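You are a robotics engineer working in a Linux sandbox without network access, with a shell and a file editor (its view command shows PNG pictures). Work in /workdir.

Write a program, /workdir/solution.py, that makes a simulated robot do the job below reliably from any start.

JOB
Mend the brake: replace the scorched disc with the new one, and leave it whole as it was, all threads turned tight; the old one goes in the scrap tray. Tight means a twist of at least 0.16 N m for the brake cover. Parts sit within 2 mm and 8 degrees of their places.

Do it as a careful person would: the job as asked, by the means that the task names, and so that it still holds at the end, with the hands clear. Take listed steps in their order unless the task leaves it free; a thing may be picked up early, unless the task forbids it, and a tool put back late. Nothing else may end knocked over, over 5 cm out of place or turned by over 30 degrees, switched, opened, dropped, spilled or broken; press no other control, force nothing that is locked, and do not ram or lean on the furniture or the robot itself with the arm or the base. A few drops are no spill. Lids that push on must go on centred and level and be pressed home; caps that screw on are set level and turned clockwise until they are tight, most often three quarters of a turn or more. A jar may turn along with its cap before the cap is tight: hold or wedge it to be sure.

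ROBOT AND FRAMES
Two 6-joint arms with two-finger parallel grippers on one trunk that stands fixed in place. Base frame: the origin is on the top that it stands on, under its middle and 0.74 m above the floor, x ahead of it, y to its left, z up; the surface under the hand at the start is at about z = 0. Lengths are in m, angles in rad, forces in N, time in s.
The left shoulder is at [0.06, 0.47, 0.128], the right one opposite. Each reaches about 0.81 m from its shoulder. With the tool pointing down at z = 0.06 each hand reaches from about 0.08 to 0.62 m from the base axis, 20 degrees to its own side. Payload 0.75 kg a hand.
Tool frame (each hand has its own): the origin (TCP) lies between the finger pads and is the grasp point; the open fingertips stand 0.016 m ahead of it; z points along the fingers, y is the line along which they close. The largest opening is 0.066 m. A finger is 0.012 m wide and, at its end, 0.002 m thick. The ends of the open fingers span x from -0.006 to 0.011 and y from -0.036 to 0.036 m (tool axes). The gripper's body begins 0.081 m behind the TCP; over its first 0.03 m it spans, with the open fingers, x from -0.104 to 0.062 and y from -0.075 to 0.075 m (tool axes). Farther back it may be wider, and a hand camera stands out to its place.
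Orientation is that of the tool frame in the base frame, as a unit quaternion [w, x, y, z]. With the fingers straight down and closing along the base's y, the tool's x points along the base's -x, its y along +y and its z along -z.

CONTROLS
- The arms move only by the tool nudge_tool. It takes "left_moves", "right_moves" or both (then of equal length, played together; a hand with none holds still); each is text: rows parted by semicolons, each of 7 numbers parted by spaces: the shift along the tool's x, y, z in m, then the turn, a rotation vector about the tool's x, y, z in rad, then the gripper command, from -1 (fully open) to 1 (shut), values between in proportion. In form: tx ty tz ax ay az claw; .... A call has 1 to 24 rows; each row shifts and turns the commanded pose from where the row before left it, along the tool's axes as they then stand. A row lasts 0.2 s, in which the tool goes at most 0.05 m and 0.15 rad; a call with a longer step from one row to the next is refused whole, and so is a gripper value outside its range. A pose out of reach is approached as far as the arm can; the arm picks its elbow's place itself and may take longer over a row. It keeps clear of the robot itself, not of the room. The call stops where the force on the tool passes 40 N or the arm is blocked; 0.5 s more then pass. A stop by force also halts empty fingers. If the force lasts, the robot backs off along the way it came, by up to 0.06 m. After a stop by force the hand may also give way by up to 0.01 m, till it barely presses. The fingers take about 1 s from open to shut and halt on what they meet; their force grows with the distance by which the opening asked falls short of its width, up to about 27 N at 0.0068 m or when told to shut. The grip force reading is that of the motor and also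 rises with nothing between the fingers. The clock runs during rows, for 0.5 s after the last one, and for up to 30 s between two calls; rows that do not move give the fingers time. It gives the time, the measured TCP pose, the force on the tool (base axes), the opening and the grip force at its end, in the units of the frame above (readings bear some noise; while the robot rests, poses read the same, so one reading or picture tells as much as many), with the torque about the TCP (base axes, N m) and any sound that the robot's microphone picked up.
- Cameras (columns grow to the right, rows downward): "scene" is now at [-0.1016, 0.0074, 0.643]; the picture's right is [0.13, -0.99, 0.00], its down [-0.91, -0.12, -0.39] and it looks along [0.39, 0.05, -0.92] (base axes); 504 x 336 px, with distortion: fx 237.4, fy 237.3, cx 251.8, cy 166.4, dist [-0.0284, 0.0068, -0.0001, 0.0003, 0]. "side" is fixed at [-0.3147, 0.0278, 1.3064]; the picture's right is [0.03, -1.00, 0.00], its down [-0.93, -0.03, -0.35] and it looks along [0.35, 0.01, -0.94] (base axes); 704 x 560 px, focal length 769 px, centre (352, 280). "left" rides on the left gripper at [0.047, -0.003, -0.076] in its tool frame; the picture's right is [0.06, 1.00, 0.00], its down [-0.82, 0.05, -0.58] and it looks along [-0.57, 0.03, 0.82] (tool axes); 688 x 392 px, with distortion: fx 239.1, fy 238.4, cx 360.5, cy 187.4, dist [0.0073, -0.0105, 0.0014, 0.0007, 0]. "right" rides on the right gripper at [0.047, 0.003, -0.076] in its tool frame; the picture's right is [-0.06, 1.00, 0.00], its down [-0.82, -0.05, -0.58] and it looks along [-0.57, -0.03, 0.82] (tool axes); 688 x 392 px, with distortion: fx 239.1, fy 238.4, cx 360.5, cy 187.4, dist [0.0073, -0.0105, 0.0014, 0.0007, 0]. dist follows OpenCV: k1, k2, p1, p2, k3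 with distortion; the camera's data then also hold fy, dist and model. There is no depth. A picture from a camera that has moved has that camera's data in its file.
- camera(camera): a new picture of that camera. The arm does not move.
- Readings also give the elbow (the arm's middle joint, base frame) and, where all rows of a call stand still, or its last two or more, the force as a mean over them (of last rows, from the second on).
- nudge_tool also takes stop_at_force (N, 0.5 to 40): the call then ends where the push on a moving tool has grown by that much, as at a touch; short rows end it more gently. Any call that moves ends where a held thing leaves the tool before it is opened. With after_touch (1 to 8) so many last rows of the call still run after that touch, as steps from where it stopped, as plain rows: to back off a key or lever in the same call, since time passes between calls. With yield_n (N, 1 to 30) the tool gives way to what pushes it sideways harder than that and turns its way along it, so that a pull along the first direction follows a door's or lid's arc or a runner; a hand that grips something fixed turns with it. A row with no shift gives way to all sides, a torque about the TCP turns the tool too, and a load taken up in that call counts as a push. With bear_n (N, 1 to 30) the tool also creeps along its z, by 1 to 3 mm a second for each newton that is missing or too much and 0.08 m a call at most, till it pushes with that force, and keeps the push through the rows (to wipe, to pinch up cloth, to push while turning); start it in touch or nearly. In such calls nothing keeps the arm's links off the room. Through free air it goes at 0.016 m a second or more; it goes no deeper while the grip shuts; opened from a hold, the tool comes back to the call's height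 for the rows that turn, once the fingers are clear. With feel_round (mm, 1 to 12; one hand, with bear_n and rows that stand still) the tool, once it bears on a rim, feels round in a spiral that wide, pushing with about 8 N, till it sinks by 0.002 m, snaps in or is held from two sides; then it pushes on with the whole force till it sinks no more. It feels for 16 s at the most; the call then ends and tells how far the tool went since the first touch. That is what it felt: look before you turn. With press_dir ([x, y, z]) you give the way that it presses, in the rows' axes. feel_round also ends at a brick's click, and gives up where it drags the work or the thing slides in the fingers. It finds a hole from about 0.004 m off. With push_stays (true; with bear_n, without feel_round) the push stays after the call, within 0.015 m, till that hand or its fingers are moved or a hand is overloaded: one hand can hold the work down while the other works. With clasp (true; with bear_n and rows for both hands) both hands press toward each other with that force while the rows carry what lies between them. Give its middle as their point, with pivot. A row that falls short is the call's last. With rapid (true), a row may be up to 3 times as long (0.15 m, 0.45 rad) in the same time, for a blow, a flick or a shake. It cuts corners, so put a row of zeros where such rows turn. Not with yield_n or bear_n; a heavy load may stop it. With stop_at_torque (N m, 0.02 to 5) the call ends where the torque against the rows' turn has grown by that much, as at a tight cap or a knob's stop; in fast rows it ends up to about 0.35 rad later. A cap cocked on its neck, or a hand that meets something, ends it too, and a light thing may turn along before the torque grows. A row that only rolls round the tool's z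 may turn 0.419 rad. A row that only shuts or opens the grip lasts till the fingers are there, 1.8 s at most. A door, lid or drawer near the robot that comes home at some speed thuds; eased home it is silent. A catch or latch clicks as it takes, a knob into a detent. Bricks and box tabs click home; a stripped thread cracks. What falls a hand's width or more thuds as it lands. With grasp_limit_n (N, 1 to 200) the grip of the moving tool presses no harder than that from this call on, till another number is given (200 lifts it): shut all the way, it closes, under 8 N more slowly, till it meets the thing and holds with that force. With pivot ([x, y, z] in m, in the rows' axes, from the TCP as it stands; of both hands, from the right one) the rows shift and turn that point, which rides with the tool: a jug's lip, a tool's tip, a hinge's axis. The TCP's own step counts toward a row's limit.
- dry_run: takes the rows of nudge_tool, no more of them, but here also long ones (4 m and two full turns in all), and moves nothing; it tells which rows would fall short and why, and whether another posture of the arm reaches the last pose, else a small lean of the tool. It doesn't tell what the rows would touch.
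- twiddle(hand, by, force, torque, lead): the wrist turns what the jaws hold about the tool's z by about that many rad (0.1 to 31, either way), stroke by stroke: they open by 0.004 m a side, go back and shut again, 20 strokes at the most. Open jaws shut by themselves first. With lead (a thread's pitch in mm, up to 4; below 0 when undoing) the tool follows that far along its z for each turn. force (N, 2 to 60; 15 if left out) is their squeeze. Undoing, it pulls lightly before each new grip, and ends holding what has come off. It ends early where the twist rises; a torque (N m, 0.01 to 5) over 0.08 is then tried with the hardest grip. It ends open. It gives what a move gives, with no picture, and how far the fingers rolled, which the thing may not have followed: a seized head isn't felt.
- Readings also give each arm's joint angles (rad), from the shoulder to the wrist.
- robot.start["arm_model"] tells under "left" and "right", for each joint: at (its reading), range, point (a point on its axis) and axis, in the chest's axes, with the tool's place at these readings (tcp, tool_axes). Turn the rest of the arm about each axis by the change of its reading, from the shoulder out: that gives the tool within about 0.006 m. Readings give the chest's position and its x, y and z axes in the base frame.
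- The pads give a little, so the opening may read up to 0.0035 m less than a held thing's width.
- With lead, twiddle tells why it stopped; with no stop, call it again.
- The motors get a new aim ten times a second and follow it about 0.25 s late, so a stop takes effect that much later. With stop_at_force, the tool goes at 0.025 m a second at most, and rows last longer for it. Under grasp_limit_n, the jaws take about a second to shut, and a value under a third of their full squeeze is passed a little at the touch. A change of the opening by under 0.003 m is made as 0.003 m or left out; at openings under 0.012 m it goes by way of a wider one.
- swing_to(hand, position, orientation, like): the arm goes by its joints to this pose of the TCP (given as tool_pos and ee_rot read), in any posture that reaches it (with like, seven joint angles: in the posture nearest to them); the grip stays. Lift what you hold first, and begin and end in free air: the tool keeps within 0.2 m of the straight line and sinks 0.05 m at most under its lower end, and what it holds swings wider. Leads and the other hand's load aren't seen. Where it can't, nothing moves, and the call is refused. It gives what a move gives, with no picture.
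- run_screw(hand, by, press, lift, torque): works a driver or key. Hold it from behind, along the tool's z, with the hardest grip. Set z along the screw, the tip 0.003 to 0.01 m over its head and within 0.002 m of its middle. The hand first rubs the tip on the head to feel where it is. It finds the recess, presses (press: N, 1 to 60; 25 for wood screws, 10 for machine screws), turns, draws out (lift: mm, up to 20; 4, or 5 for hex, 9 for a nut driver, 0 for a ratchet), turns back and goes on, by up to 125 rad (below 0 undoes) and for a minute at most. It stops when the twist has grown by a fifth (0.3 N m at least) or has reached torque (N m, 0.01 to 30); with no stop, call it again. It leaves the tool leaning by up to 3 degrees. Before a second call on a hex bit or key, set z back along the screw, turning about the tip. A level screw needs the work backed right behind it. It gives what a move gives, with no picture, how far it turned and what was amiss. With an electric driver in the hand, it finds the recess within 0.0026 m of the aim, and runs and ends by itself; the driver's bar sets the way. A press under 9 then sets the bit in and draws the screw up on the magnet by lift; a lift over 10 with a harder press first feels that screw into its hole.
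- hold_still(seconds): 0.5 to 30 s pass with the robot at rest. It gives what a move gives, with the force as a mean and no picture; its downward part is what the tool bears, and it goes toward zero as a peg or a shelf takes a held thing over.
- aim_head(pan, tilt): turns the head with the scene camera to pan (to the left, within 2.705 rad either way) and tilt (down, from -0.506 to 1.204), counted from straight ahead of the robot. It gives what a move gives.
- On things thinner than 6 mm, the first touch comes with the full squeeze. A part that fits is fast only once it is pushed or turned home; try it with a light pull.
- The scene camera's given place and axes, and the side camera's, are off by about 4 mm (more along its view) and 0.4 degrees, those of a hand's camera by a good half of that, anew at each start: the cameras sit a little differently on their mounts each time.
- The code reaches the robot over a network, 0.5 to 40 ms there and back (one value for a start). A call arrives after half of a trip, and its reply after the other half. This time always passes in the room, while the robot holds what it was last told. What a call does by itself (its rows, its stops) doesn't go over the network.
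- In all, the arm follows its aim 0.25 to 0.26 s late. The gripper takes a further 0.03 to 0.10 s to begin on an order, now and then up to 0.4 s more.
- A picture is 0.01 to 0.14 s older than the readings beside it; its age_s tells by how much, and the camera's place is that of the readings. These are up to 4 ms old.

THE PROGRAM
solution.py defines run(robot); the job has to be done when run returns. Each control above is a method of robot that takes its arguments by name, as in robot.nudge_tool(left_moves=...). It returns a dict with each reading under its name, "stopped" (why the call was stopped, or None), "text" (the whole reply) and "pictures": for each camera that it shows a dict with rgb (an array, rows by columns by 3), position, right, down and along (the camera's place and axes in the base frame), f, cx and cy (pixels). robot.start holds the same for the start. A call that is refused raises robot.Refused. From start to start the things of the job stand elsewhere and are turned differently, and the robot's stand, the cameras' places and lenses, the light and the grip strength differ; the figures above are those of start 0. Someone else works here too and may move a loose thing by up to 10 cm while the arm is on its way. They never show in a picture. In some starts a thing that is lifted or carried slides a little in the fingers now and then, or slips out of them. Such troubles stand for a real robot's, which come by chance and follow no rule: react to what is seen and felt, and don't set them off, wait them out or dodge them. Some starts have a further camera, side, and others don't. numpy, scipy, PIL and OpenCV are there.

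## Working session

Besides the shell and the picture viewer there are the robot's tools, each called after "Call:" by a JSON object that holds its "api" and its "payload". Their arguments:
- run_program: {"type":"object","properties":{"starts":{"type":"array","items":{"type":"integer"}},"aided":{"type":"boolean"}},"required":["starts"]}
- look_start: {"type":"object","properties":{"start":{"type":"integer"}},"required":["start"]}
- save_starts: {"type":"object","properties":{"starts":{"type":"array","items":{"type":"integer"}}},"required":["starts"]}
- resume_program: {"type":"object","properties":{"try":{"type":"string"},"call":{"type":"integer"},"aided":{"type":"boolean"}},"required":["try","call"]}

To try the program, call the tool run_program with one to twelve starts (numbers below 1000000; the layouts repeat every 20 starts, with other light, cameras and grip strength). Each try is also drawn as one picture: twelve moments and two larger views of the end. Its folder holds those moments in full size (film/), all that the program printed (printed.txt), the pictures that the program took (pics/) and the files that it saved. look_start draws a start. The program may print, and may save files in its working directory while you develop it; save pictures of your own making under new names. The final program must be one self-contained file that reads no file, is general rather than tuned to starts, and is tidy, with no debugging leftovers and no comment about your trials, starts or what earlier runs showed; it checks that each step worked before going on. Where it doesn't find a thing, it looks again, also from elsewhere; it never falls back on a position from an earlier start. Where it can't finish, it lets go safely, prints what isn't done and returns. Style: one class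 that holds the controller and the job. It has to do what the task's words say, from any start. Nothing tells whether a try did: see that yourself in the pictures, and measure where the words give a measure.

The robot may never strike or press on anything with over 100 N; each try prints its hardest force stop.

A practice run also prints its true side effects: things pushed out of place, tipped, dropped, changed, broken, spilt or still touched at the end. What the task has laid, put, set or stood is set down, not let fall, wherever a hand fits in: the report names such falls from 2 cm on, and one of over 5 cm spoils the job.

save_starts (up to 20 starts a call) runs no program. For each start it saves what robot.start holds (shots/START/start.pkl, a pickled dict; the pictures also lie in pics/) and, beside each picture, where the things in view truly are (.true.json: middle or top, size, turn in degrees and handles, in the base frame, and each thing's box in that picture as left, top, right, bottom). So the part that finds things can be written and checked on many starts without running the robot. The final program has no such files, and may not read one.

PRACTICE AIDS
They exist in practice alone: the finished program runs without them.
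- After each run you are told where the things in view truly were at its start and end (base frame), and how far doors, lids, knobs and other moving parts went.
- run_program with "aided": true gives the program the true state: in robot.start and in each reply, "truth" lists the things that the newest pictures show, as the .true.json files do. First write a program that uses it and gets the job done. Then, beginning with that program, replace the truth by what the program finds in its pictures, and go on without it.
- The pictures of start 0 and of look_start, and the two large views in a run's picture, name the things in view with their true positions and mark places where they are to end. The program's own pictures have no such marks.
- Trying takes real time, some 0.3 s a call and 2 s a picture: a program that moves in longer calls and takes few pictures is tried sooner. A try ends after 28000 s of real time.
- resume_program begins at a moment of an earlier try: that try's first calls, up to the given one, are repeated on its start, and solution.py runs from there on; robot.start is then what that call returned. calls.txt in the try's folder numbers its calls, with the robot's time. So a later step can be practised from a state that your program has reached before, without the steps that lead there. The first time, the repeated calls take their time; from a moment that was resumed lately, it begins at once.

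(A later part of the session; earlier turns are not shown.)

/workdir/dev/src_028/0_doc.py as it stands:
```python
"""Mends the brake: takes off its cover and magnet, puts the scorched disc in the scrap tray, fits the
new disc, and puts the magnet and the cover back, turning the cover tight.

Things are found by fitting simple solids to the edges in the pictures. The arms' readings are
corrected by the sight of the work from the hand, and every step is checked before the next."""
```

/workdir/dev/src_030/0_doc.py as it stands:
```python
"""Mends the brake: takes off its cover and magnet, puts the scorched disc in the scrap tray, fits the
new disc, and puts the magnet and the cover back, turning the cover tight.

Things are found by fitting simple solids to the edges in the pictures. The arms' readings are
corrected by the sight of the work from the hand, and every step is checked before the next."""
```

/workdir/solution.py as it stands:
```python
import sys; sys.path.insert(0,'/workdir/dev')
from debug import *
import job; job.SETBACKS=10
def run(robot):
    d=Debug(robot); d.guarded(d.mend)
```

```bash
cd /workdir; cat dev/final.sh; cat dev/build.sh; awk 'length>120' src/*.py | head; wc -l src/*.py; ls
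```

```text
#!/bin/bash
cd /workdir; dev/build.sh; (cat src/0_doc.py src/[a-d]_*.py; printf '\n\ndef run(robot):\n    BrakeMender(robot).mend()\n') > solution.py; python3 -m py_compile solution.py; wc -l solution.py
#!/bin/bash
cd /workdir; cat src/[a-d]_*.py | sed 's/count=good.sum())/count=good.sum(), edge=edge, found=found, trust=trust, miss=miss)/' > dev/job.py; python3 -m py_compile dev/job.py
    5 src/0_doc.py
  343 src/a_vis.py
  266 src/b_things.py
  474 src/c_job.py
  502 src/d_job.py
 1590 total
__pycache__
dev
pics
runs
shots
solution.py
src
start0
v
```

```bash
cd /workdir; dev/final.sh; cat solution.py | sed -n 1,620p
```

```text
1594 solution.py
"""Mends the brake: takes off its cover and magnet, puts the scorched disc in the scrap tray, fits the
new disc, and puts the magnet and the cover back, turning the cover tight.

Things are found by fitting simple solids to the edges in the pictures. The arms' readings are
corrected by the sight of the work from the hand, and every step is checked before the next."""
from types import SimpleNamespace
import cv2
import numpy as np
from scipy.spatial.transform import Rotation

inv = np.linalg.inv
MM = 1e-3
TABLE, METAL, DARK, RED, BLUE, ORANGE, BRASS, BURNT, YELLOW, GLOSS = range(10)
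PAINT = np.array([[105, 135, 105], [150, 157, 172], [35, 35, 38], [175, 40, 45], [35, 75, 150],
                  [190, 115, 50], [190, 145, 60], [55, 47, 50], [205, 165, 30], [150, 157, 172]], float)
JOINTS = [0, 1, 3, 4, 5, 6]
SLACK = np.array([3, 11, 7, 1.5, 1, 1.5]) * 1e-3
ROLL_LIMIT = 3.0
BEND_LIMIT = 2.18
PITCHES = np.radians([-50, 40])
PAD = 0.009
OPENING = 0.066
SETBACKS = 24
SEARCHES = 3
PATIENCE = 2400
TIGHT = 0.5
LEAFLET_LEAN = np.radians(26)


def turn(vector):
    return Rotation.from_rotvec(np.asarray(vector, float)).as_matrix()


def turn_of(matrix):
    return Rotation.from_matrix(matrix[:3, :3]).as_rotvec()


def pose(place=(0, 0, 0), axes=None):
    out = np.eye(4)
    out[:3, 3] = place
    if axes is not None:
        out[:3, :3] = axes
    return out


def moved(frame, step):
    return frame @ pose(step[:3], turn(step[3:]))


def step_between(a, b):
    d = inv(a) @ b
    return np.r_[d[:3, 3], turn_of(d)]


def carry(frame, points):
    return np.asarray(points, float) @ frame[:3, :3].T + frame[:3, 3]


def spread(shift, angle, about=None):
    """Covariance of a small step, given in a frame that lies at `about`."""
    cov = np.diag(np.r_[np.ones(3) * shift, np.ones(3) * angle] ** 2)
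    if about is None:
        return cov
    adj = np.kron(np.eye(2), about[:3, :3])
    adj[:3, 3:] = np.cross(about[:3, 3], about[:3, :3].T).T
    return adj @ cov @ adj.T


def make_view(picture):
    rgb = picture["rgb"].astype(np.float32)
    red, green, blue = cv2.split(rgb)
    cloth = (green > 1.12 * red) & (green > 1.08 * blue) & (green > 45)
    if cloth.mean() > 0.03:
        rgb *= (PAINT[TABLE] / np.median(rgb[cloth], axis=0)).astype(np.float32)
    axes = np.array([picture["right"], picture["down"], picture["along"]]).T
    return SimpleNamespace(
        rgb=rgb, soft=cv2.GaussianBlur(rgb, (0, 0), 0.6), hidden=np.zeros(rgb.shape[:2], np.uint8),
        focal=np.array([picture["f"], picture.get("fy", picture["f"])]),
        centre=np.array([picture["cx"], picture["cy"]]) - 0.5,
        dist=np.asarray(picture.get("dist", np.zeros(5)), float),
        pose=pose(picture["position"], Rotation.from_matrix(axes).as_matrix()))


def distort(view, xy):
    k1, k2, p1, p2, k3 = view.dist
    x, y = xy.T
    r2 = np.minimum(x * x + y * y, 3.5)
    gain = 1 + r2 * (k1 + r2 * (k2 + r2 * k3))
    return np.c_[x * gain + 2 * p1 * x * y + p2 * (r2 + 2 * x * x),
                 y * gain + 2 * p2 * x * y + p1 * (r2 + 2 * y * y)]


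def project(view, points):
    return distort(view, points[:, :2] / np.maximum(points[:, 2:], 1e-3)) * view.focal + view.centre


def rays(view, pixels):
    wanted = (np.atleast_2d(pixels) - view.centre) / view.focal
    xy = wanted.copy()
    for _ in range(4):
        xy += wanted - distort(view, xy)
    return np.c_[xy, np.ones(len(xy))]


def sample(image, pixels):
    flat = pixels.reshape(len(pixels), -1, 2).astype(np.float32)
    out = cv2.remap(image, flat, None, cv2.INTER_LINEAR, borderMode=cv2.BORDER_REPLICATE)
    return out.reshape(pixels.shape[:-1] + image.shape[2:])


def rod(paint, radius, low, high, x=0.0, y=0.0, weight=1.0):
    return SimpleNamespace(round=True, paint=paint, half=np.array([radius, radius]) * MM, low=low * MM,
                           high=high * MM, at=np.array([x, y]) * MM, weight=weight)


def block(paint, half_x, half_y, low, high, x=0.0, y=0.0, weight=1.0):
    """A box in mm; with no paint it is a cut through the first solid of its shape."""
    return SimpleNamespace(round=False, paint=paint, half=np.array([half_x, half_y]) * MM, low=low * MM,
                           high=high * MM, at=np.array([x, y]) * MM, weight=weight)


def raised(solid, height, weight):
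    return SimpleNamespace(**{**vars(solid), "low": solid.low + height, "high": solid.high + height,
                              "weight": solid.weight * weight})


def outline(solid, eye):
    """Points and directions along all lines that may bound the solid as seen from the eye."""
    per_side = int(np.clip(solid.half.sum() / 0.0016, 3 if solid.round else 6, 26))
    upright = int((solid.high - solid.low) / 0.003)
    if solid.round:
        angle = (np.arange(4 * per_side) + 0.5) * np.pi / (2 * per_side)
        ring, way = np.c_[np.cos(angle), np.sin(angle)], np.c_[-np.sin(angle), np.cos(angle)]
        off = eye[:2] - solid.at
        angle = np.arctan2(off[1], off[0]) + np.array([-1, 1]) * np.arccos(
            min(1.0, solid.half[0] / (np.linalg.norm(off) + 1e-9)))
        posts = np.c_[np.cos(angle), np.sin(angle)]
    else:
        posts = np.array([[1.0, 1], [-1, 1], [-1, -1], [1, -1]])
        sides = np.roll(posts, -1, 0) - posts
        share = 0.1 + 0.8 * (np.arange(per_side) + 0.5) / per_side
        ring = (posts[:, None] + sides[:, None] * share[:, None]).reshape(-1, 2)
        way = np.repeat(sides / 2, per_side, 0)
    levels = [solid.high] if solid.high - solid.low < 0.0003 else [solid.high, solid.low]
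    points = [np.c_[ring * solid.half + solid.at, np.full(len(ring), z)] for z in levels]
    ways = [np.c_[way, np.zeros(len(way))]] * len(levels)
    for share in (np.arange(upright) + 0.5) / max(upright, 1):
        z = solid.low + share * (solid.high - solid.low)
        points.append(np.c_[posts * solid.half + solid.at, np.full(len(posts), z)])
        ways.append(np.tile([0, 0, 1.0], (len(posts), 1)))
    return np.vstack(points), np.vstack(ways)


def cast(bodies, directions):
    """Depth, number and paint of the first solid that each camera ray meets."""
    depth = np.full(len(directions), np.inf)
    which = np.full(len(directions), -1)
    paint = np.full(len(directions), TABLE)
    number = 0
    for shape, frame in bodies:
        eye = inv(frame)[:3, 3]
        d = directions @ frame[:3, :3] + 1e-12
        flat = (d[:, :2] ** 2).sum(1)
        cuts = [solid for solid in shape if solid.paint is None]
        for solid in shape[:len(shape) - len(cuts)]:
            o = eye[:2] - solid.at
            a, b = (solid.low - eye[2]) / d[:, 2], (solid.high - eye[2]) / d[:, 2]
            enter, leave = np.minimum(a, b), np.maximum(a, b)
            if solid.round:
                mid = -(d[:, :2] @ o) / flat
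                gap = mid ** 2 - (o @ o - solid.half[0] ** 2) / flat
                root = np.where(gap > 0, np.sqrt(np.abs(gap)), -1.0)
                enter, leave = np.maximum(enter, mid - root), np.minimum(leave, mid + root)
            else:
                a, b = (-solid.half - o) / d[:, :2], (solid.half - o) / d[:, :2]
                enter = np.maximum(enter, np.minimum(a, b).max(1))
                leave = np.minimum(leave, np.maximum(a, b).min(1))
            hit = (enter < leave) & (enter > 0) & (enter < depth)
            for cut in cuts if solid is shape[0] else ():
                ends = eye[:2] + np.stack([enter, leave])[..., None] * d[:, :2]
                hit &= np.any(np.abs(ends - cut.at) > cut.half, axis=(0, 2))
            depth[hit], which[hit], paint[hit] = enter[hit], number, solid.paint
            number += 1
    return depth, which, paint


def contour(view, shape, frame, others=()):
    """The visible boundary points of a shape, with their picture normals and colour steps."""
    eye = inv(frame)[:3, 3]
    lines = [outline(solid, eye) for solid in shape]
    points, ways = np.vstack([x[0] for x in lines]), np.vstack([x[1] for x in lines])
    owner = np.concatenate([np.full(len(x[0]), i) for i, x in enumerate(lines)])
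    weight = np.array([solid.weight for solid in shape])[owner]
    seen = carry(frame, points)
    pixels = project(view, seen)
    along = project(view, carry(frame, points + 1e-4 * ways)) - pixels
    size = np.linalg.norm(along, axis=1)
    normal = along[:, ::-1] * [1, -1] / (size[:, None] + 1e-12)
    height, width = view.hidden.shape
    keep = (weight > 0) & (seen[:, 2] > 0.02) & (size * seen[:, 2] > 0.35e-4 * view.focal[0])
    keep &= np.all((pixels > 2) & (pixels < [width - 3, height - 3]), axis=1)
    index = np.flatnonzero(keep)
    index = index[view.hidden[pixels[index, 1].astype(int), pixels[index, 0].astype(int)] == 0]
    bodies = [(shape, frame)] + list(others)
    p, n, z = pixels[index], normal[index], seen[index, 2]
    probes = np.vstack([p - 0.15 * n, p + 0.15 * n, p - 1.3 * n, p + 1.3 * n])
    depth, which, paint = (a.reshape(4, -1) for a in cast(bodies, rays(view, probes)))
    own = which[:2] == np.array([0 if solid.paint is None else i for i, solid in enumerate(shape)])[owner[index]]
    good = (own[0] != own[1]) & (depth[:2].min(0) > z - 0.004) & (depth[2:].min(0) > z - 0.012)
    good &= (paint[0] == paint[2]) & (paint[1] == paint[3])
    good &= (paint[0] != paint[1]) | (paint[0] == METAL)
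    index = index[good]
    return SimpleNamespace(points=points[index], pixels=pixels[index], normal=normal[index], weight=weight[index],
                           paints=paint[:2, good].T)


def edge_cues(paints):
    """The colour direction in which each boundary shows: its change of hue, or of brightness if one
    side is dark."""
    step = PAINT[paints[:, 1]] - PAINT[paints[:, 0]]
    cues = np.stack([step - step.mean(1, keepdims=True), step], 1)
    shares = np.tile([1.0, 0.0], (len(paints), 1))
    shares[np.isin(paints, (DARK, BURNT)).any(1)] = 0.0, 0.4
    shares[np.isin(paints, (TABLE, BURNT)).all(1)] = 0.8, 0.1
    cue = (cues * (shares / (np.linalg.norm(cues, axis=2) + 1e-9))[..., None]).sum(1)
    plain = paints[:, 0] == paints[:, 1]
    cue[plain] = 0.15
    return cue, plain


def edge_strength(view, edge, pixels):
    """How much the picture looks like each boundary at the pixels (points x tries x 2). A glossy face
    mirrors what is around it, so any change of colour counts at its rim."""
    n = edge.normal[:, None]
    t = n[..., ::-1] * [1, -1]
    step = sum(sample(view.soft, pixels + 0.6 * n + k * t) - sample(view.soft, pixels - 0.6 * n + k * t)
               for k in (-1, 0, 1)) / 3
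    cue, plain = edge_cues(edge.paints)
    value = (step * cue[:, None]).sum(2)
    value = np.where(plain[:, None], np.abs(value), value)
    return np.where((edge.paints == GLOSS).any(1)[:, None], 0.3 * np.linalg.norm(step, axis=2), value)


def find_edges(view, edge, reach):
    offsets = np.arange(-reach - 0.5, reach + 0.75, 0.5)
    value = edge_strength(view, edge, edge.pixels[:, None] + edge.normal[:, None] * offsets[:, None])
    peak = (value[:, 1:-1] > value[:, :-2]) & (value[:, 1:-1] >= value[:, 2:])
    rank = np.where(peak, value[:, 1:-1], 0) * np.exp(-0.5 * (offsets[1:-1] / (0.8 * reach)) ** 2)
    best = rank.argmax(1) + 1
    rows = np.arange(len(best))
    a, b, c = value[rows, best - 1], value[rows, best], value[rows, best + 1]
    offset = offsets[best] + 0.25 * np.clip((a - c) / np.minimum(a - 2 * b + c, -1e-6), -1, 1)
    trust = np.where(rank.max(1) > 0, np.clip((b - 1.5) / 4, 0, 1), 0)
    return edge.pixels + edge.normal * offset[:, None], trust


def best_shift(view, edge, reach):
    """The picture shift that lays the boundary best on the picture's edges, and its score."""
    grid = np.arange(-reach, reach + 1, 1.5)
    shifts = np.stack(np.meshgrid(grid, grid), -1).reshape(-1, 2)
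    every = max(1, len(edge.pixels) // 160)
    few = SimpleNamespace(normal=edge.normal[::every], paints=edge.paints[::every])
    value = edge_strength(view, few, edge.pixels[::every, None] + shifts)
    score = np.clip(value / 6, 0, 1).mean(0)
    return shifts[score.argmax()], score.max()


def solve(view, frame, points, normal, found, weight, prior, cov, scale):
    """Robust Gauss-Newton steps that lay the points on the found edges."""
    stiff = inv(cov)
    for _ in range(4):
        pixels = project(view, carry(frame, points))
        miss = ((found - pixels) * normal).sum(1)
        nudges = [np.tile(e, (len(points), 1)) for e in np.eye(3)] + [np.cross(e, points) for e in np.eye(3)]
        jac = np.stack([((project(view, carry(frame, points + 1e-5 * d)) - pixels) * normal).sum(1) / 1e-5
                        for d in nudges], 1)
        w = weight / (1 + (miss / scale) ** 2) ** 2 / (2 * scale) ** 2
        info = jac.T @ (jac * w[:, None]) + stiff
        frame = moved(frame, np.linalg.solve(info, jac.T @ (w * miss) + stiff @ step_between(frame, prior)))
    return frame, miss


def track(view, shape, prior, cov, others, search, frame, reaches):
    """Fit the pose of a shape in the camera's frame, beginning at `frame`; `score` is the share of its
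    boundary that lies on edges."""
    unseen = SimpleNamespace(pose=frame, score=0.0, count=0)
    for reach in ([0] if search else []) + list(reaches):
        edge = contour(view, shape, frame, others)
        if len(edge.points) < 12:
            return unseen
        if reach:
            found, trust = find_edges(view, edge, reach)
        else:
            found, trust = edge.pixels + best_shift(view, edge, search)[0], 1.0
        frame, miss = solve(view, frame, edge.points, edge.normal, found, trust * edge.weight,
                            prior, cov, 0.45 * reach if reach else search / 4)
    good = trust * (np.abs(miss) < 1.0)
    return SimpleNamespace(pose=frame, score=np.average(good, weights=edge.weight), count=good.sum())


def score_of(fit):
    return fit.score


def is_sure(fit):
    return fit.score > 0.85 and fit.count > 70


def finger_lines(width, side):
    """Start, direction and length of the three edges that outline a fingertip, in the tool frame."""
    half = width / 2
    flip = np.array([1, side, 1])
    inner, outer = np.array([-0.001, half, 0.016]) * flip, np.array([0.0081, half + 0.0044, 0.016]) * flip
    return ((inner, np.array([1.0, 0, 0]), 0.009), (outer, np.array([0.176, 0.531, -1]) * flip, 0.025),
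            (inner, np.array([-0.268, 0.051, -1]) * flip, 0.035))


def hide_fingers(view, tool, width):
    height, columns = view.hidden.shape
    for side in (-1, 1):
        tip, back, face = finger_lines(width, side)
        corners = [back[0] + back[1] * back[2], back[0], tip[0] + tip[1] * tip[2], face[0],
                   face[0] + face[1] * 0.066]
        px = project(view, carry(tool, corners))
        rim = columns * (side > 0)
        polygon = np.vstack([px, [px[-1, 0], height], [rim, height], [rim, px[0, 1] - 12], px[0] - [0, 8]])
        cv2.fillPoly(view.hidden, [np.round(polygon).astype(np.int32)], 1)
    view.hidden = cv2.dilate(view.hidden, cv2.getStructuringElement(cv2.MORPH_ELLIPSE, (9, 9)))


def fit_fingers(view, tool, width):
    """The tool's pose in the camera's frame, from the outline of the empty fingers."""
    points, ways = [], []
    for side in (-1, 1):
        for (start, way, length), sign in zip(finger_lines(width, side), (1, 1, -1)):
            shares = np.linspace(0.15, 0.85, 12)
            points.append(start + np.outer(shares * length, way))
            ways.append(np.tile(way * sign * side, (len(shares), 1)))
    points, ways = np.vstack(points), np.vstack(ways)
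    frame = tool
    for reach in (16, 10, 6, 3, 2):
        pixels = project(view, carry(frame, points))
        normal = (project(view, carry(frame, points + 1e-4 * ways)) - pixels)[:, ::-1] * [1, -1]
        normal /= np.linalg.norm(normal, axis=1, keepdims=True)
        edge = SimpleNamespace(pixels=pixels, normal=normal, paints=np.tile([DARK, TABLE], (len(points), 1)))
        found, trust = find_edges(view, edge, reach)
        frame, miss = solve(view, frame, points, normal, found, trust, tool, spread(0.003, 0.001), 0.45 * reach)
    return frame, np.mean(trust * (np.abs(miss) < 1))


# The things of the job

def level(spot):
    """The upright frame at x, y, z and yaw."""
    return pose(spot[:3], turn([0, 0, spot[3]]))


def yaw_of(frame):
    return np.arctan2(frame[1, 0], frame[0, 0])


def lean_of(frame):
    return np.arccos(np.clip(frame[2, 2], -1, 1))


def wrap(angle, period=2 * np.pi):
    return (angle + period / 2) % period - period / 2


def thing(name, shape, bulk, paint, radius, height, **more):
    return SimpleNamespace(name=name, shape=shape, bulk=bulk or [rod(paint, radius, 0, height)], paint=paint,
                           radius=radius * MM, height=height * MM, pose=None, site="table", **more)


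def pinch(width, height, aside=0.0, slants=(0, 86)):
    """A way to take a part: the jaws' reading on it, the pads' place over its foot and off its axis,
    in mm, and the range of degrees by which the fingers may come in off its top."""
    return SimpleNamespace(width=width * MM, height=height * MM, aside=aside * MM, slants=np.radians(slants))


def part(name, shape, tipped, paint, radius, height, top, under, side, seat, slack, entry, period=0.0, key=None):
    """A part shows as `shape` while it stands and as `tipped` otherwise. It is taken by its `top`, or
    from `under` where it lies upside down; on its side it leans by `side` degrees. On the brake its foot
    lies at `seat` or up to `slack` higher; it passes over all at the first height of `entry` and is
    closely guided from the second on. Its slots repeat every `period`, and `key` is the ring on which
    they show: radius, height, angle and half angle."""
    return thing(name, shape, None, paint, radius, height, tipped=tipped, top=top, under=under,
                 side=np.radians(side), steady=np.arctan(2 * radius / height) - 0.35, hold=top.height + PAD,
                 seat=seat * MM, slack=slack * MM, entry=np.array(entry) * MM, period=period, key=key)


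def housing_shape():
    shape = [block(METAL, 60, 70, 8.6, 8.65), block(DARK, 44, 44, 8.65, 46, weight=0),
             block(METAL, 45.3, 45.3, 46, 54, weight=0.2), block(DARK, 13.8, 11.6, 12, 39.8, y=-51.6, weight=0.3),
             rod(METAL, 33.4, 54, 60, weight=0.3), block(METAL, 6, 6, 60, 73.3, weight=0.3)]
    for i in (-1, 1):
        shape.append(rod(METAL, 2.4, 60, 80, x=27.7 * i, weight=0.2))
        for j in (-1, 1):
            for x, y, low, high, head, socket in ((48.25, 58.3, 8.65, 12.75, 3.8, 1.5),
                                                  (38.25, 38.25, 54, 56.9, 3.2, 1.1)):
                shape += [rod(METAL, head, low, high, i * x, j * y, weight=0),
                          rod(DARK, socket, high, high + 0.05, i * x, j * y)]
    return shape


def make_things():
    housing = [block(METAL, 60, 70, 0, 11), block(METAL, 46, 46, 0, 56), block(DARK, 14, 12, 0, 40, y=-52),
               rod(METAL, 33, 0, 60), block(METAL, 31, 7, 0, 80)]
    walls = [block(YELLOW, 70, 3, 0, 28, y=47 * i) for i in (-1, 1)]
    walls += [block(YELLOW, 3, 50, 0, 28, x=67 * i) for i in (-1, 1)]
    sheet = [block(METAL, 60, 212, 0, 300, x=60)]
    cover = [rod(RED, 36.87, 0.6, 44.65), rod(RED, 21.1, 44.65, 63.35)]
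    coil = rod(BLUE, 21.95, 6.4, 27.5)
    slots = [block(None, 3.85, 2.9, 6.3, 6.45, x=28.55 * i, weight=3) for i in (-1, 1)]
    old = [rod(BURNT, 23, 0.3, 3.65), rod(BURNT, 12.5, 3.65, 20.4)]
    new = [rod(ORANGE, 23, 0.6, 3.6), rod(ORANGE, 12.6, 3.6, 20.6), rod(BRASS, 12.6, 20.6, 20.65, weight=0.5)]
    disc = (23, 21, pinch(23.7, 14), pinch(44.5, 2, 0, (75, 180)), 121, 61, 2, (80, 74))
    return [
        thing("brake", housing_shape(), housing, METAL, 90, 80),
        thing("tray", [block(YELLOW, 69, 49, 2, 28)], walls, YELLOW, 66, 28, key=None),
        thing("leaflet", sheet, sheet, METAL, 0, 0),
        part("cover", cover, cover + [rod(DARK, 33.2, 0.5, 0.55)],
             RED, 37, 64, pinch(42.5, 58.5), pinch(4, 7, 35, (125, 180)), 90, 54, 9, (93, 72)),
        part("magnet", [rod(METAL, 32.3, 6.35, 6.4), coil, rod(DARK, 13.6, 27.5, 27.55, weight=0.5), *slots],
             [rod(GLOSS, 32.3, 0.4, 6.4), coil, rod(GLOSS, 21.95, 27.5, 27.55),
              rod(DARK, 13.6, 27.55, 27.6, weight=0.5), rod(DARK, 13.6, 0.3, 0.35)],
             BLUE, 32.5, 28, pinch(43.5, 18), pinch(21, 3, 22, (135, 180)), 116, 65, 2, (82, 82),
             np.pi, (28.5 * MM, 6.4 * MM, 0.0, 0.1)),
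        part("scorched disc", old, old, BURNT, *disc),
        part("new disc", new + [block(DARK, 6.3, 6.3, 20.65, 20.7, weight=2)],
             new + [rod(BRASS, 12.6, 0.5, 0.55, weight=0.5)], ORANGE, *disc,
             np.pi / 2, (7.4 * MM, 20.7 * MM, np.pi / 4, 0.23))]


def rims(item):
    """Points around the edges of a part's two main rounds."""
    angle = np.arange(8) * np.pi / 4
    return np.vstack([np.c_[np.cos(angle), np.sin(angle), np.ones(8)] * [*solid.half, z]
                      for solid in item.tipped[:2] for z in (solid.low, solid.high)])


def lowest(item, frame):
    return carry(frame, rims(item))[:, 2].min()


def paint_mask(view, paint):
    red, green, blue = cv2.split(view.soft)
    if paint == TABLE:
        mask = (green > 1.1 * red) & (green > 1.06 * blue) & (green > 45)
    elif paint == RED:
        mask = (red > 1.9 * green) & (red > 1.7 * blue) & (green < 1.3 * blue) & (red > 45)
    elif paint == BLUE:
        mask = (blue > 1.7 * red) & (blue > 1.25 * green) & (blue > 50)
    elif paint == BURNT:
        mask = (np.maximum(green, blue) < 85) & (green < 1.12 * red) & (red < np.maximum(1.5 * blue + 12, 65))
    else:
        mask = (red > 1.05 * green) & (green > 1.4 * blue) & (red > 1.8 * blue) & (red > 70)
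    return (mask & (view.hidden == 0)).astype(np.uint8)


def colour_share(view, mask, item, frame):
    """The share of a part's painted faces that lie on the mask of its colour."""
    frame, middle = inv(view.pose) @ frame, np.array([0, 0, item.height / 2])
    points = carry(frame, middle + 0.75 * (rims(item) - middle))
    pixels = project(view, points)
    painted = cast([(item.tipped, frame)], points / points[:, 2:])[2] == item.paint
    painted &= sample(view.hidden, pixels) == 0
    return (sample(mask, pixels)[painted].sum() + 1) / (painted.sum() + 2)


def on_plane(view, pixels, height):
    """Where the rays of the pixels meet a level plane; rays that don't fall end far away."""
    ways = rays(view, pixels) @ view.pose[:3, :3].T
    return view.pose[:3, 3] + ways * ((height - view.pose[2, 3]) / np.minimum(ways[:, 2:], -0.05))


def patches(view, mask, height):
    """Each patch of the mask as its outline on a level plane, with its area there."""
    found = []
    for line in cv2.findContours(mask, cv2.RETR_EXTERNAL, cv2.CHAIN_APPROX_NONE)[0]:
        if len(line) >= 14:
            hull = cv2.convexHull(on_plane(view, line[:, 0].astype(float), height)[:, :2].astype(np.float32))
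            found.append((hull[:, 0], cv2.contourArea(hull)))
    return found


def find_leaflet(view):
    """The frame of the leaflet's leaning face, at the middle of its foot."""
    red, green, blue = cv2.split(view.soft)
    paper = ((np.minimum(red, green) > 165) & (red > 0.98 * blue) & (green < 1.06 * red)).astype(np.uint8)
    paper = cv2.morphologyEx(paper, cv2.MORPH_CLOSE, np.ones((3, 3), np.uint8))
    sheets = [(area, hull) for hull, area in patches(view, paper, 0.0)
              if area > 0.04 and 0.1 < hull[:, 0].min() < 0.7]
    if not sheets:
        return None
    hull = max(sheets, key=lambda sheet: sheet[0])[1]
    corners = cv2.approxPolyDP(hull, 0.015, True)[:, 0].astype(float)
    ends = np.stack([corners, np.roll(corners, -1, 0)], 1)
    sides = ends[:, 1] - ends[:, 0]
    across = (np.abs(sides[:, 1]) > 0.2) & (np.abs(sides[:, 1]) > np.abs(sides[:, 0]))
    if not across.any():
        return None
    foot = np.argmin(np.where(across, ends[:, :, 0].mean(1), np.inf))
    yaw = -np.arctan(sides[foot, 0] / sides[foot, 1])
    return level([*ends[foot].mean(0), 0, yaw]) @ pose(axes=turn([0, LEAFLET_LEAN, 0]))


def key_turn(view, item, frame):
    """The turn about its axis that lays a part's slots on the dark places of the picture."""
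    radius, height, phase, half = item.key
    angle = np.radians(np.arange(360.0))
    ring = carry(frame, np.c_[radius * np.cos(angle), radius * np.sin(angle), np.full(360, height)])
    pixels = project(view, ring)
    shown = cast([(item.shape, frame)], ring / ring[:, 2:])[0] > ring[:, 2] - 0.002
    shown &= sample(view.hidden, pixels) == 0
    light = np.where(shown, np.log(sample(view.soft, pixels).mean(1) + 10), np.nan)
    flank = int(round(np.degrees(1.8 * half)))
    dip = np.nan_to_num(np.minimum(np.roll(light, flank), np.roll(light, -flank)) - light).clip(0)
    dip = dip.reshape(round(2 * np.pi / item.period), -1).sum(0)
    dip = sum(np.roll(dip, k) for k in range(-flank // 2 + 1, flank // 2 + 1))
    return wrap(angle[dip.argmax()] - phase, item.period)


def gap_to(solid, points):
    """Signed distance of the points from a solid."""
    flat = np.abs(points[:, :2] - solid.at)
    flat = np.hypot(*flat.T)[:, None] - solid.half[0] if solid.round else flat - solid.half
    gaps = np.c_[flat, points[:, 2] - solid.high]
    return np.linalg.norm(gaps.clip(0), axis=1) + gaps.max(1).clip(max=0)


def hand_balls(width):
    """Centres and radii of balls that fill the hand, in the tool frame."""
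    balls = [[0, side * (width / 2 + out), z, size] for side in (-1, 1)
             for out, z, size in ((0.002, 0.011, 0.006), (0.007, -0.002, 0.009), (0.012, -0.02, 0.015),
                                  (0.016, -0.042, 0.022), (0.016, -0.066, 0.024))]
    balls += [[x, y, -0.096, 0.015] for x in (-0.089, -0.045, 0.0, 0.047) for y in (-0.06, 0, 0.06)]
    return np.array(balls + [[0.052, 0, -0.085, 0.02], [0, 0, -0.14, 0.04], [0, 0, -0.2, 0.045]])


# Kinematics

def make_arm(start, name):
    model = start["arm_model"][name]
    chest = pose(start["chest position"], np.array(start["chest axes"]).T)
    points = carry(chest, np.array(model["point"])[JOINTS])
    axes = np.array(model["axis"])[JOINTS] @ chest[:3, :3].T
    home = chest @ pose(model["tcp"], Rotation.from_matrix(np.array(model["tool_axes"]).T).as_matrix())
    links = np.linalg.norm(np.diff([points[1], points[2], points[4], home[:3, 3]], axis=0), axis=1)
    return SimpleNamespace(
        name=name, side=np.sign(points[0, 1]), rest=np.array(model["at"])[JOINTS], points=points, home=home,
        axes=axes / np.linalg.norm(axes, axis=1, keepdims=True), span=links[0] + links[1], hand=links[2],
        play=np.zeros(6), strain=np.zeros(6), claw=-1.0, mount=None, shift=np.zeros(3), twist=np.eye(3),
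        at_brake=None, load=None, grip=None, pinch=None, square=False, misses=[])


def forward(arm, joints):
    """The tool's pose and its Jacobian."""
    frame, points, axes = np.eye(4), [], []
    for axis, point, angle in zip(arm.axes, arm.points, joints - arm.rest):
        axes.append(frame[:3, :3] @ axis)
        points.append(carry(frame, point))
        spin = turn(axis * angle)
        frame = frame @ pose(point - spin @ point, spin)
    frame = frame @ arm.home
    return frame, np.vstack([np.cross(axes, frame[:3, 3] - np.array(points)).T, np.transpose(axes)])


def inverse(arm, target, joints):
    joints = np.array(joints, float)
    for _ in range(30):
        frame, jac = forward(arm, joints)
        miss = np.r_[target[:3, 3] - frame[:3, 3], turn_of(target[:3, :3] @ frame[:3, :3].T)]
        if np.abs(miss).max() < 1e-6:
            break
        step = np.linalg.solve(jac.T @ jac + 1e-5 * np.eye(6), jac.T @ miss)
        joints += step * min(1.0, 0.4 / np.abs(step).max())
    return joints


def spots_of(place, yaw, pitch=0.0):
    """Hand spots: the TCP's x, y and z, the yaw, and the pitch about the line along which the fingers
    close. At a pitch of 0 they point down; over 0 the wrist leans toward the yaw's heading."""
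    return np.stack(np.broadcast_arrays(*np.moveaxis(np.asarray(place, float), -1, 0), yaw, pitch), -1)


def hand_at(spots):
    """The tool's pose at a hand spot, or at each of many."""
    frames = np.tile(np.eye(4), spots.shape[:-1] + (1, 1))
    frames[..., :3, :3] = Rotation.from_euler("ZY", spots[..., 3:] + [0, np.pi]).as_matrix()
    frames[..., :3, 3] = spots[..., :3]
    return frames


def least_lean(slant):
    """How near to upright the hand can turn a part that sits in it at this slant."""
    return np.abs(slant + np.clip(-slant, *PITCHES))


def drawn_back(spots, length):
    return spots_of(spots[..., :3] - length * hand_at(spots)[..., :3, 2], spots[..., 3], spots[..., 4])


def reach_left(arm, spots):
    """How far hand spots are from the limits of reach and of the wrist's bend and roll, in m."""
    axes = hand_at(spots)[:, :3, :3]
    off = spots[:, :3] - arm.hand * axes[:, :, 2] - arm.points[1]
    flat, far, bearing = np.hypot(*off[:, :2].T), np.linalg.norm(off, axis=1), np.arctan2(off[:, 1], off[:, 0])
    slope = np.arctan2(off[:, 2], flat) - np.arccos(np.minimum(far / arm.span, 1))
    x, y, z = np.einsum("nij,in->jn", axes, [np.cos(bearing), np.sin(bearing), np.tan(slope)] * np.cos(slope))
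    roll, bend = spots[:, 3] - bearing, np.arccos(z.clip(-1, 1))
    roll += wrap(np.arctan2(-y, -x) - roll)
    angle = np.min([ROLL_LIMIT - np.abs(roll), BEND_LIMIT - bend, bend - 0.3], axis=0)
    return np.min([arm.span - far, flat - 0.14, angle * 0.25], axis=0)


class BrakeMender:
    """Steers both arms by what their cameras see, and does the job with them."""

    def __init__(self, robot):
```

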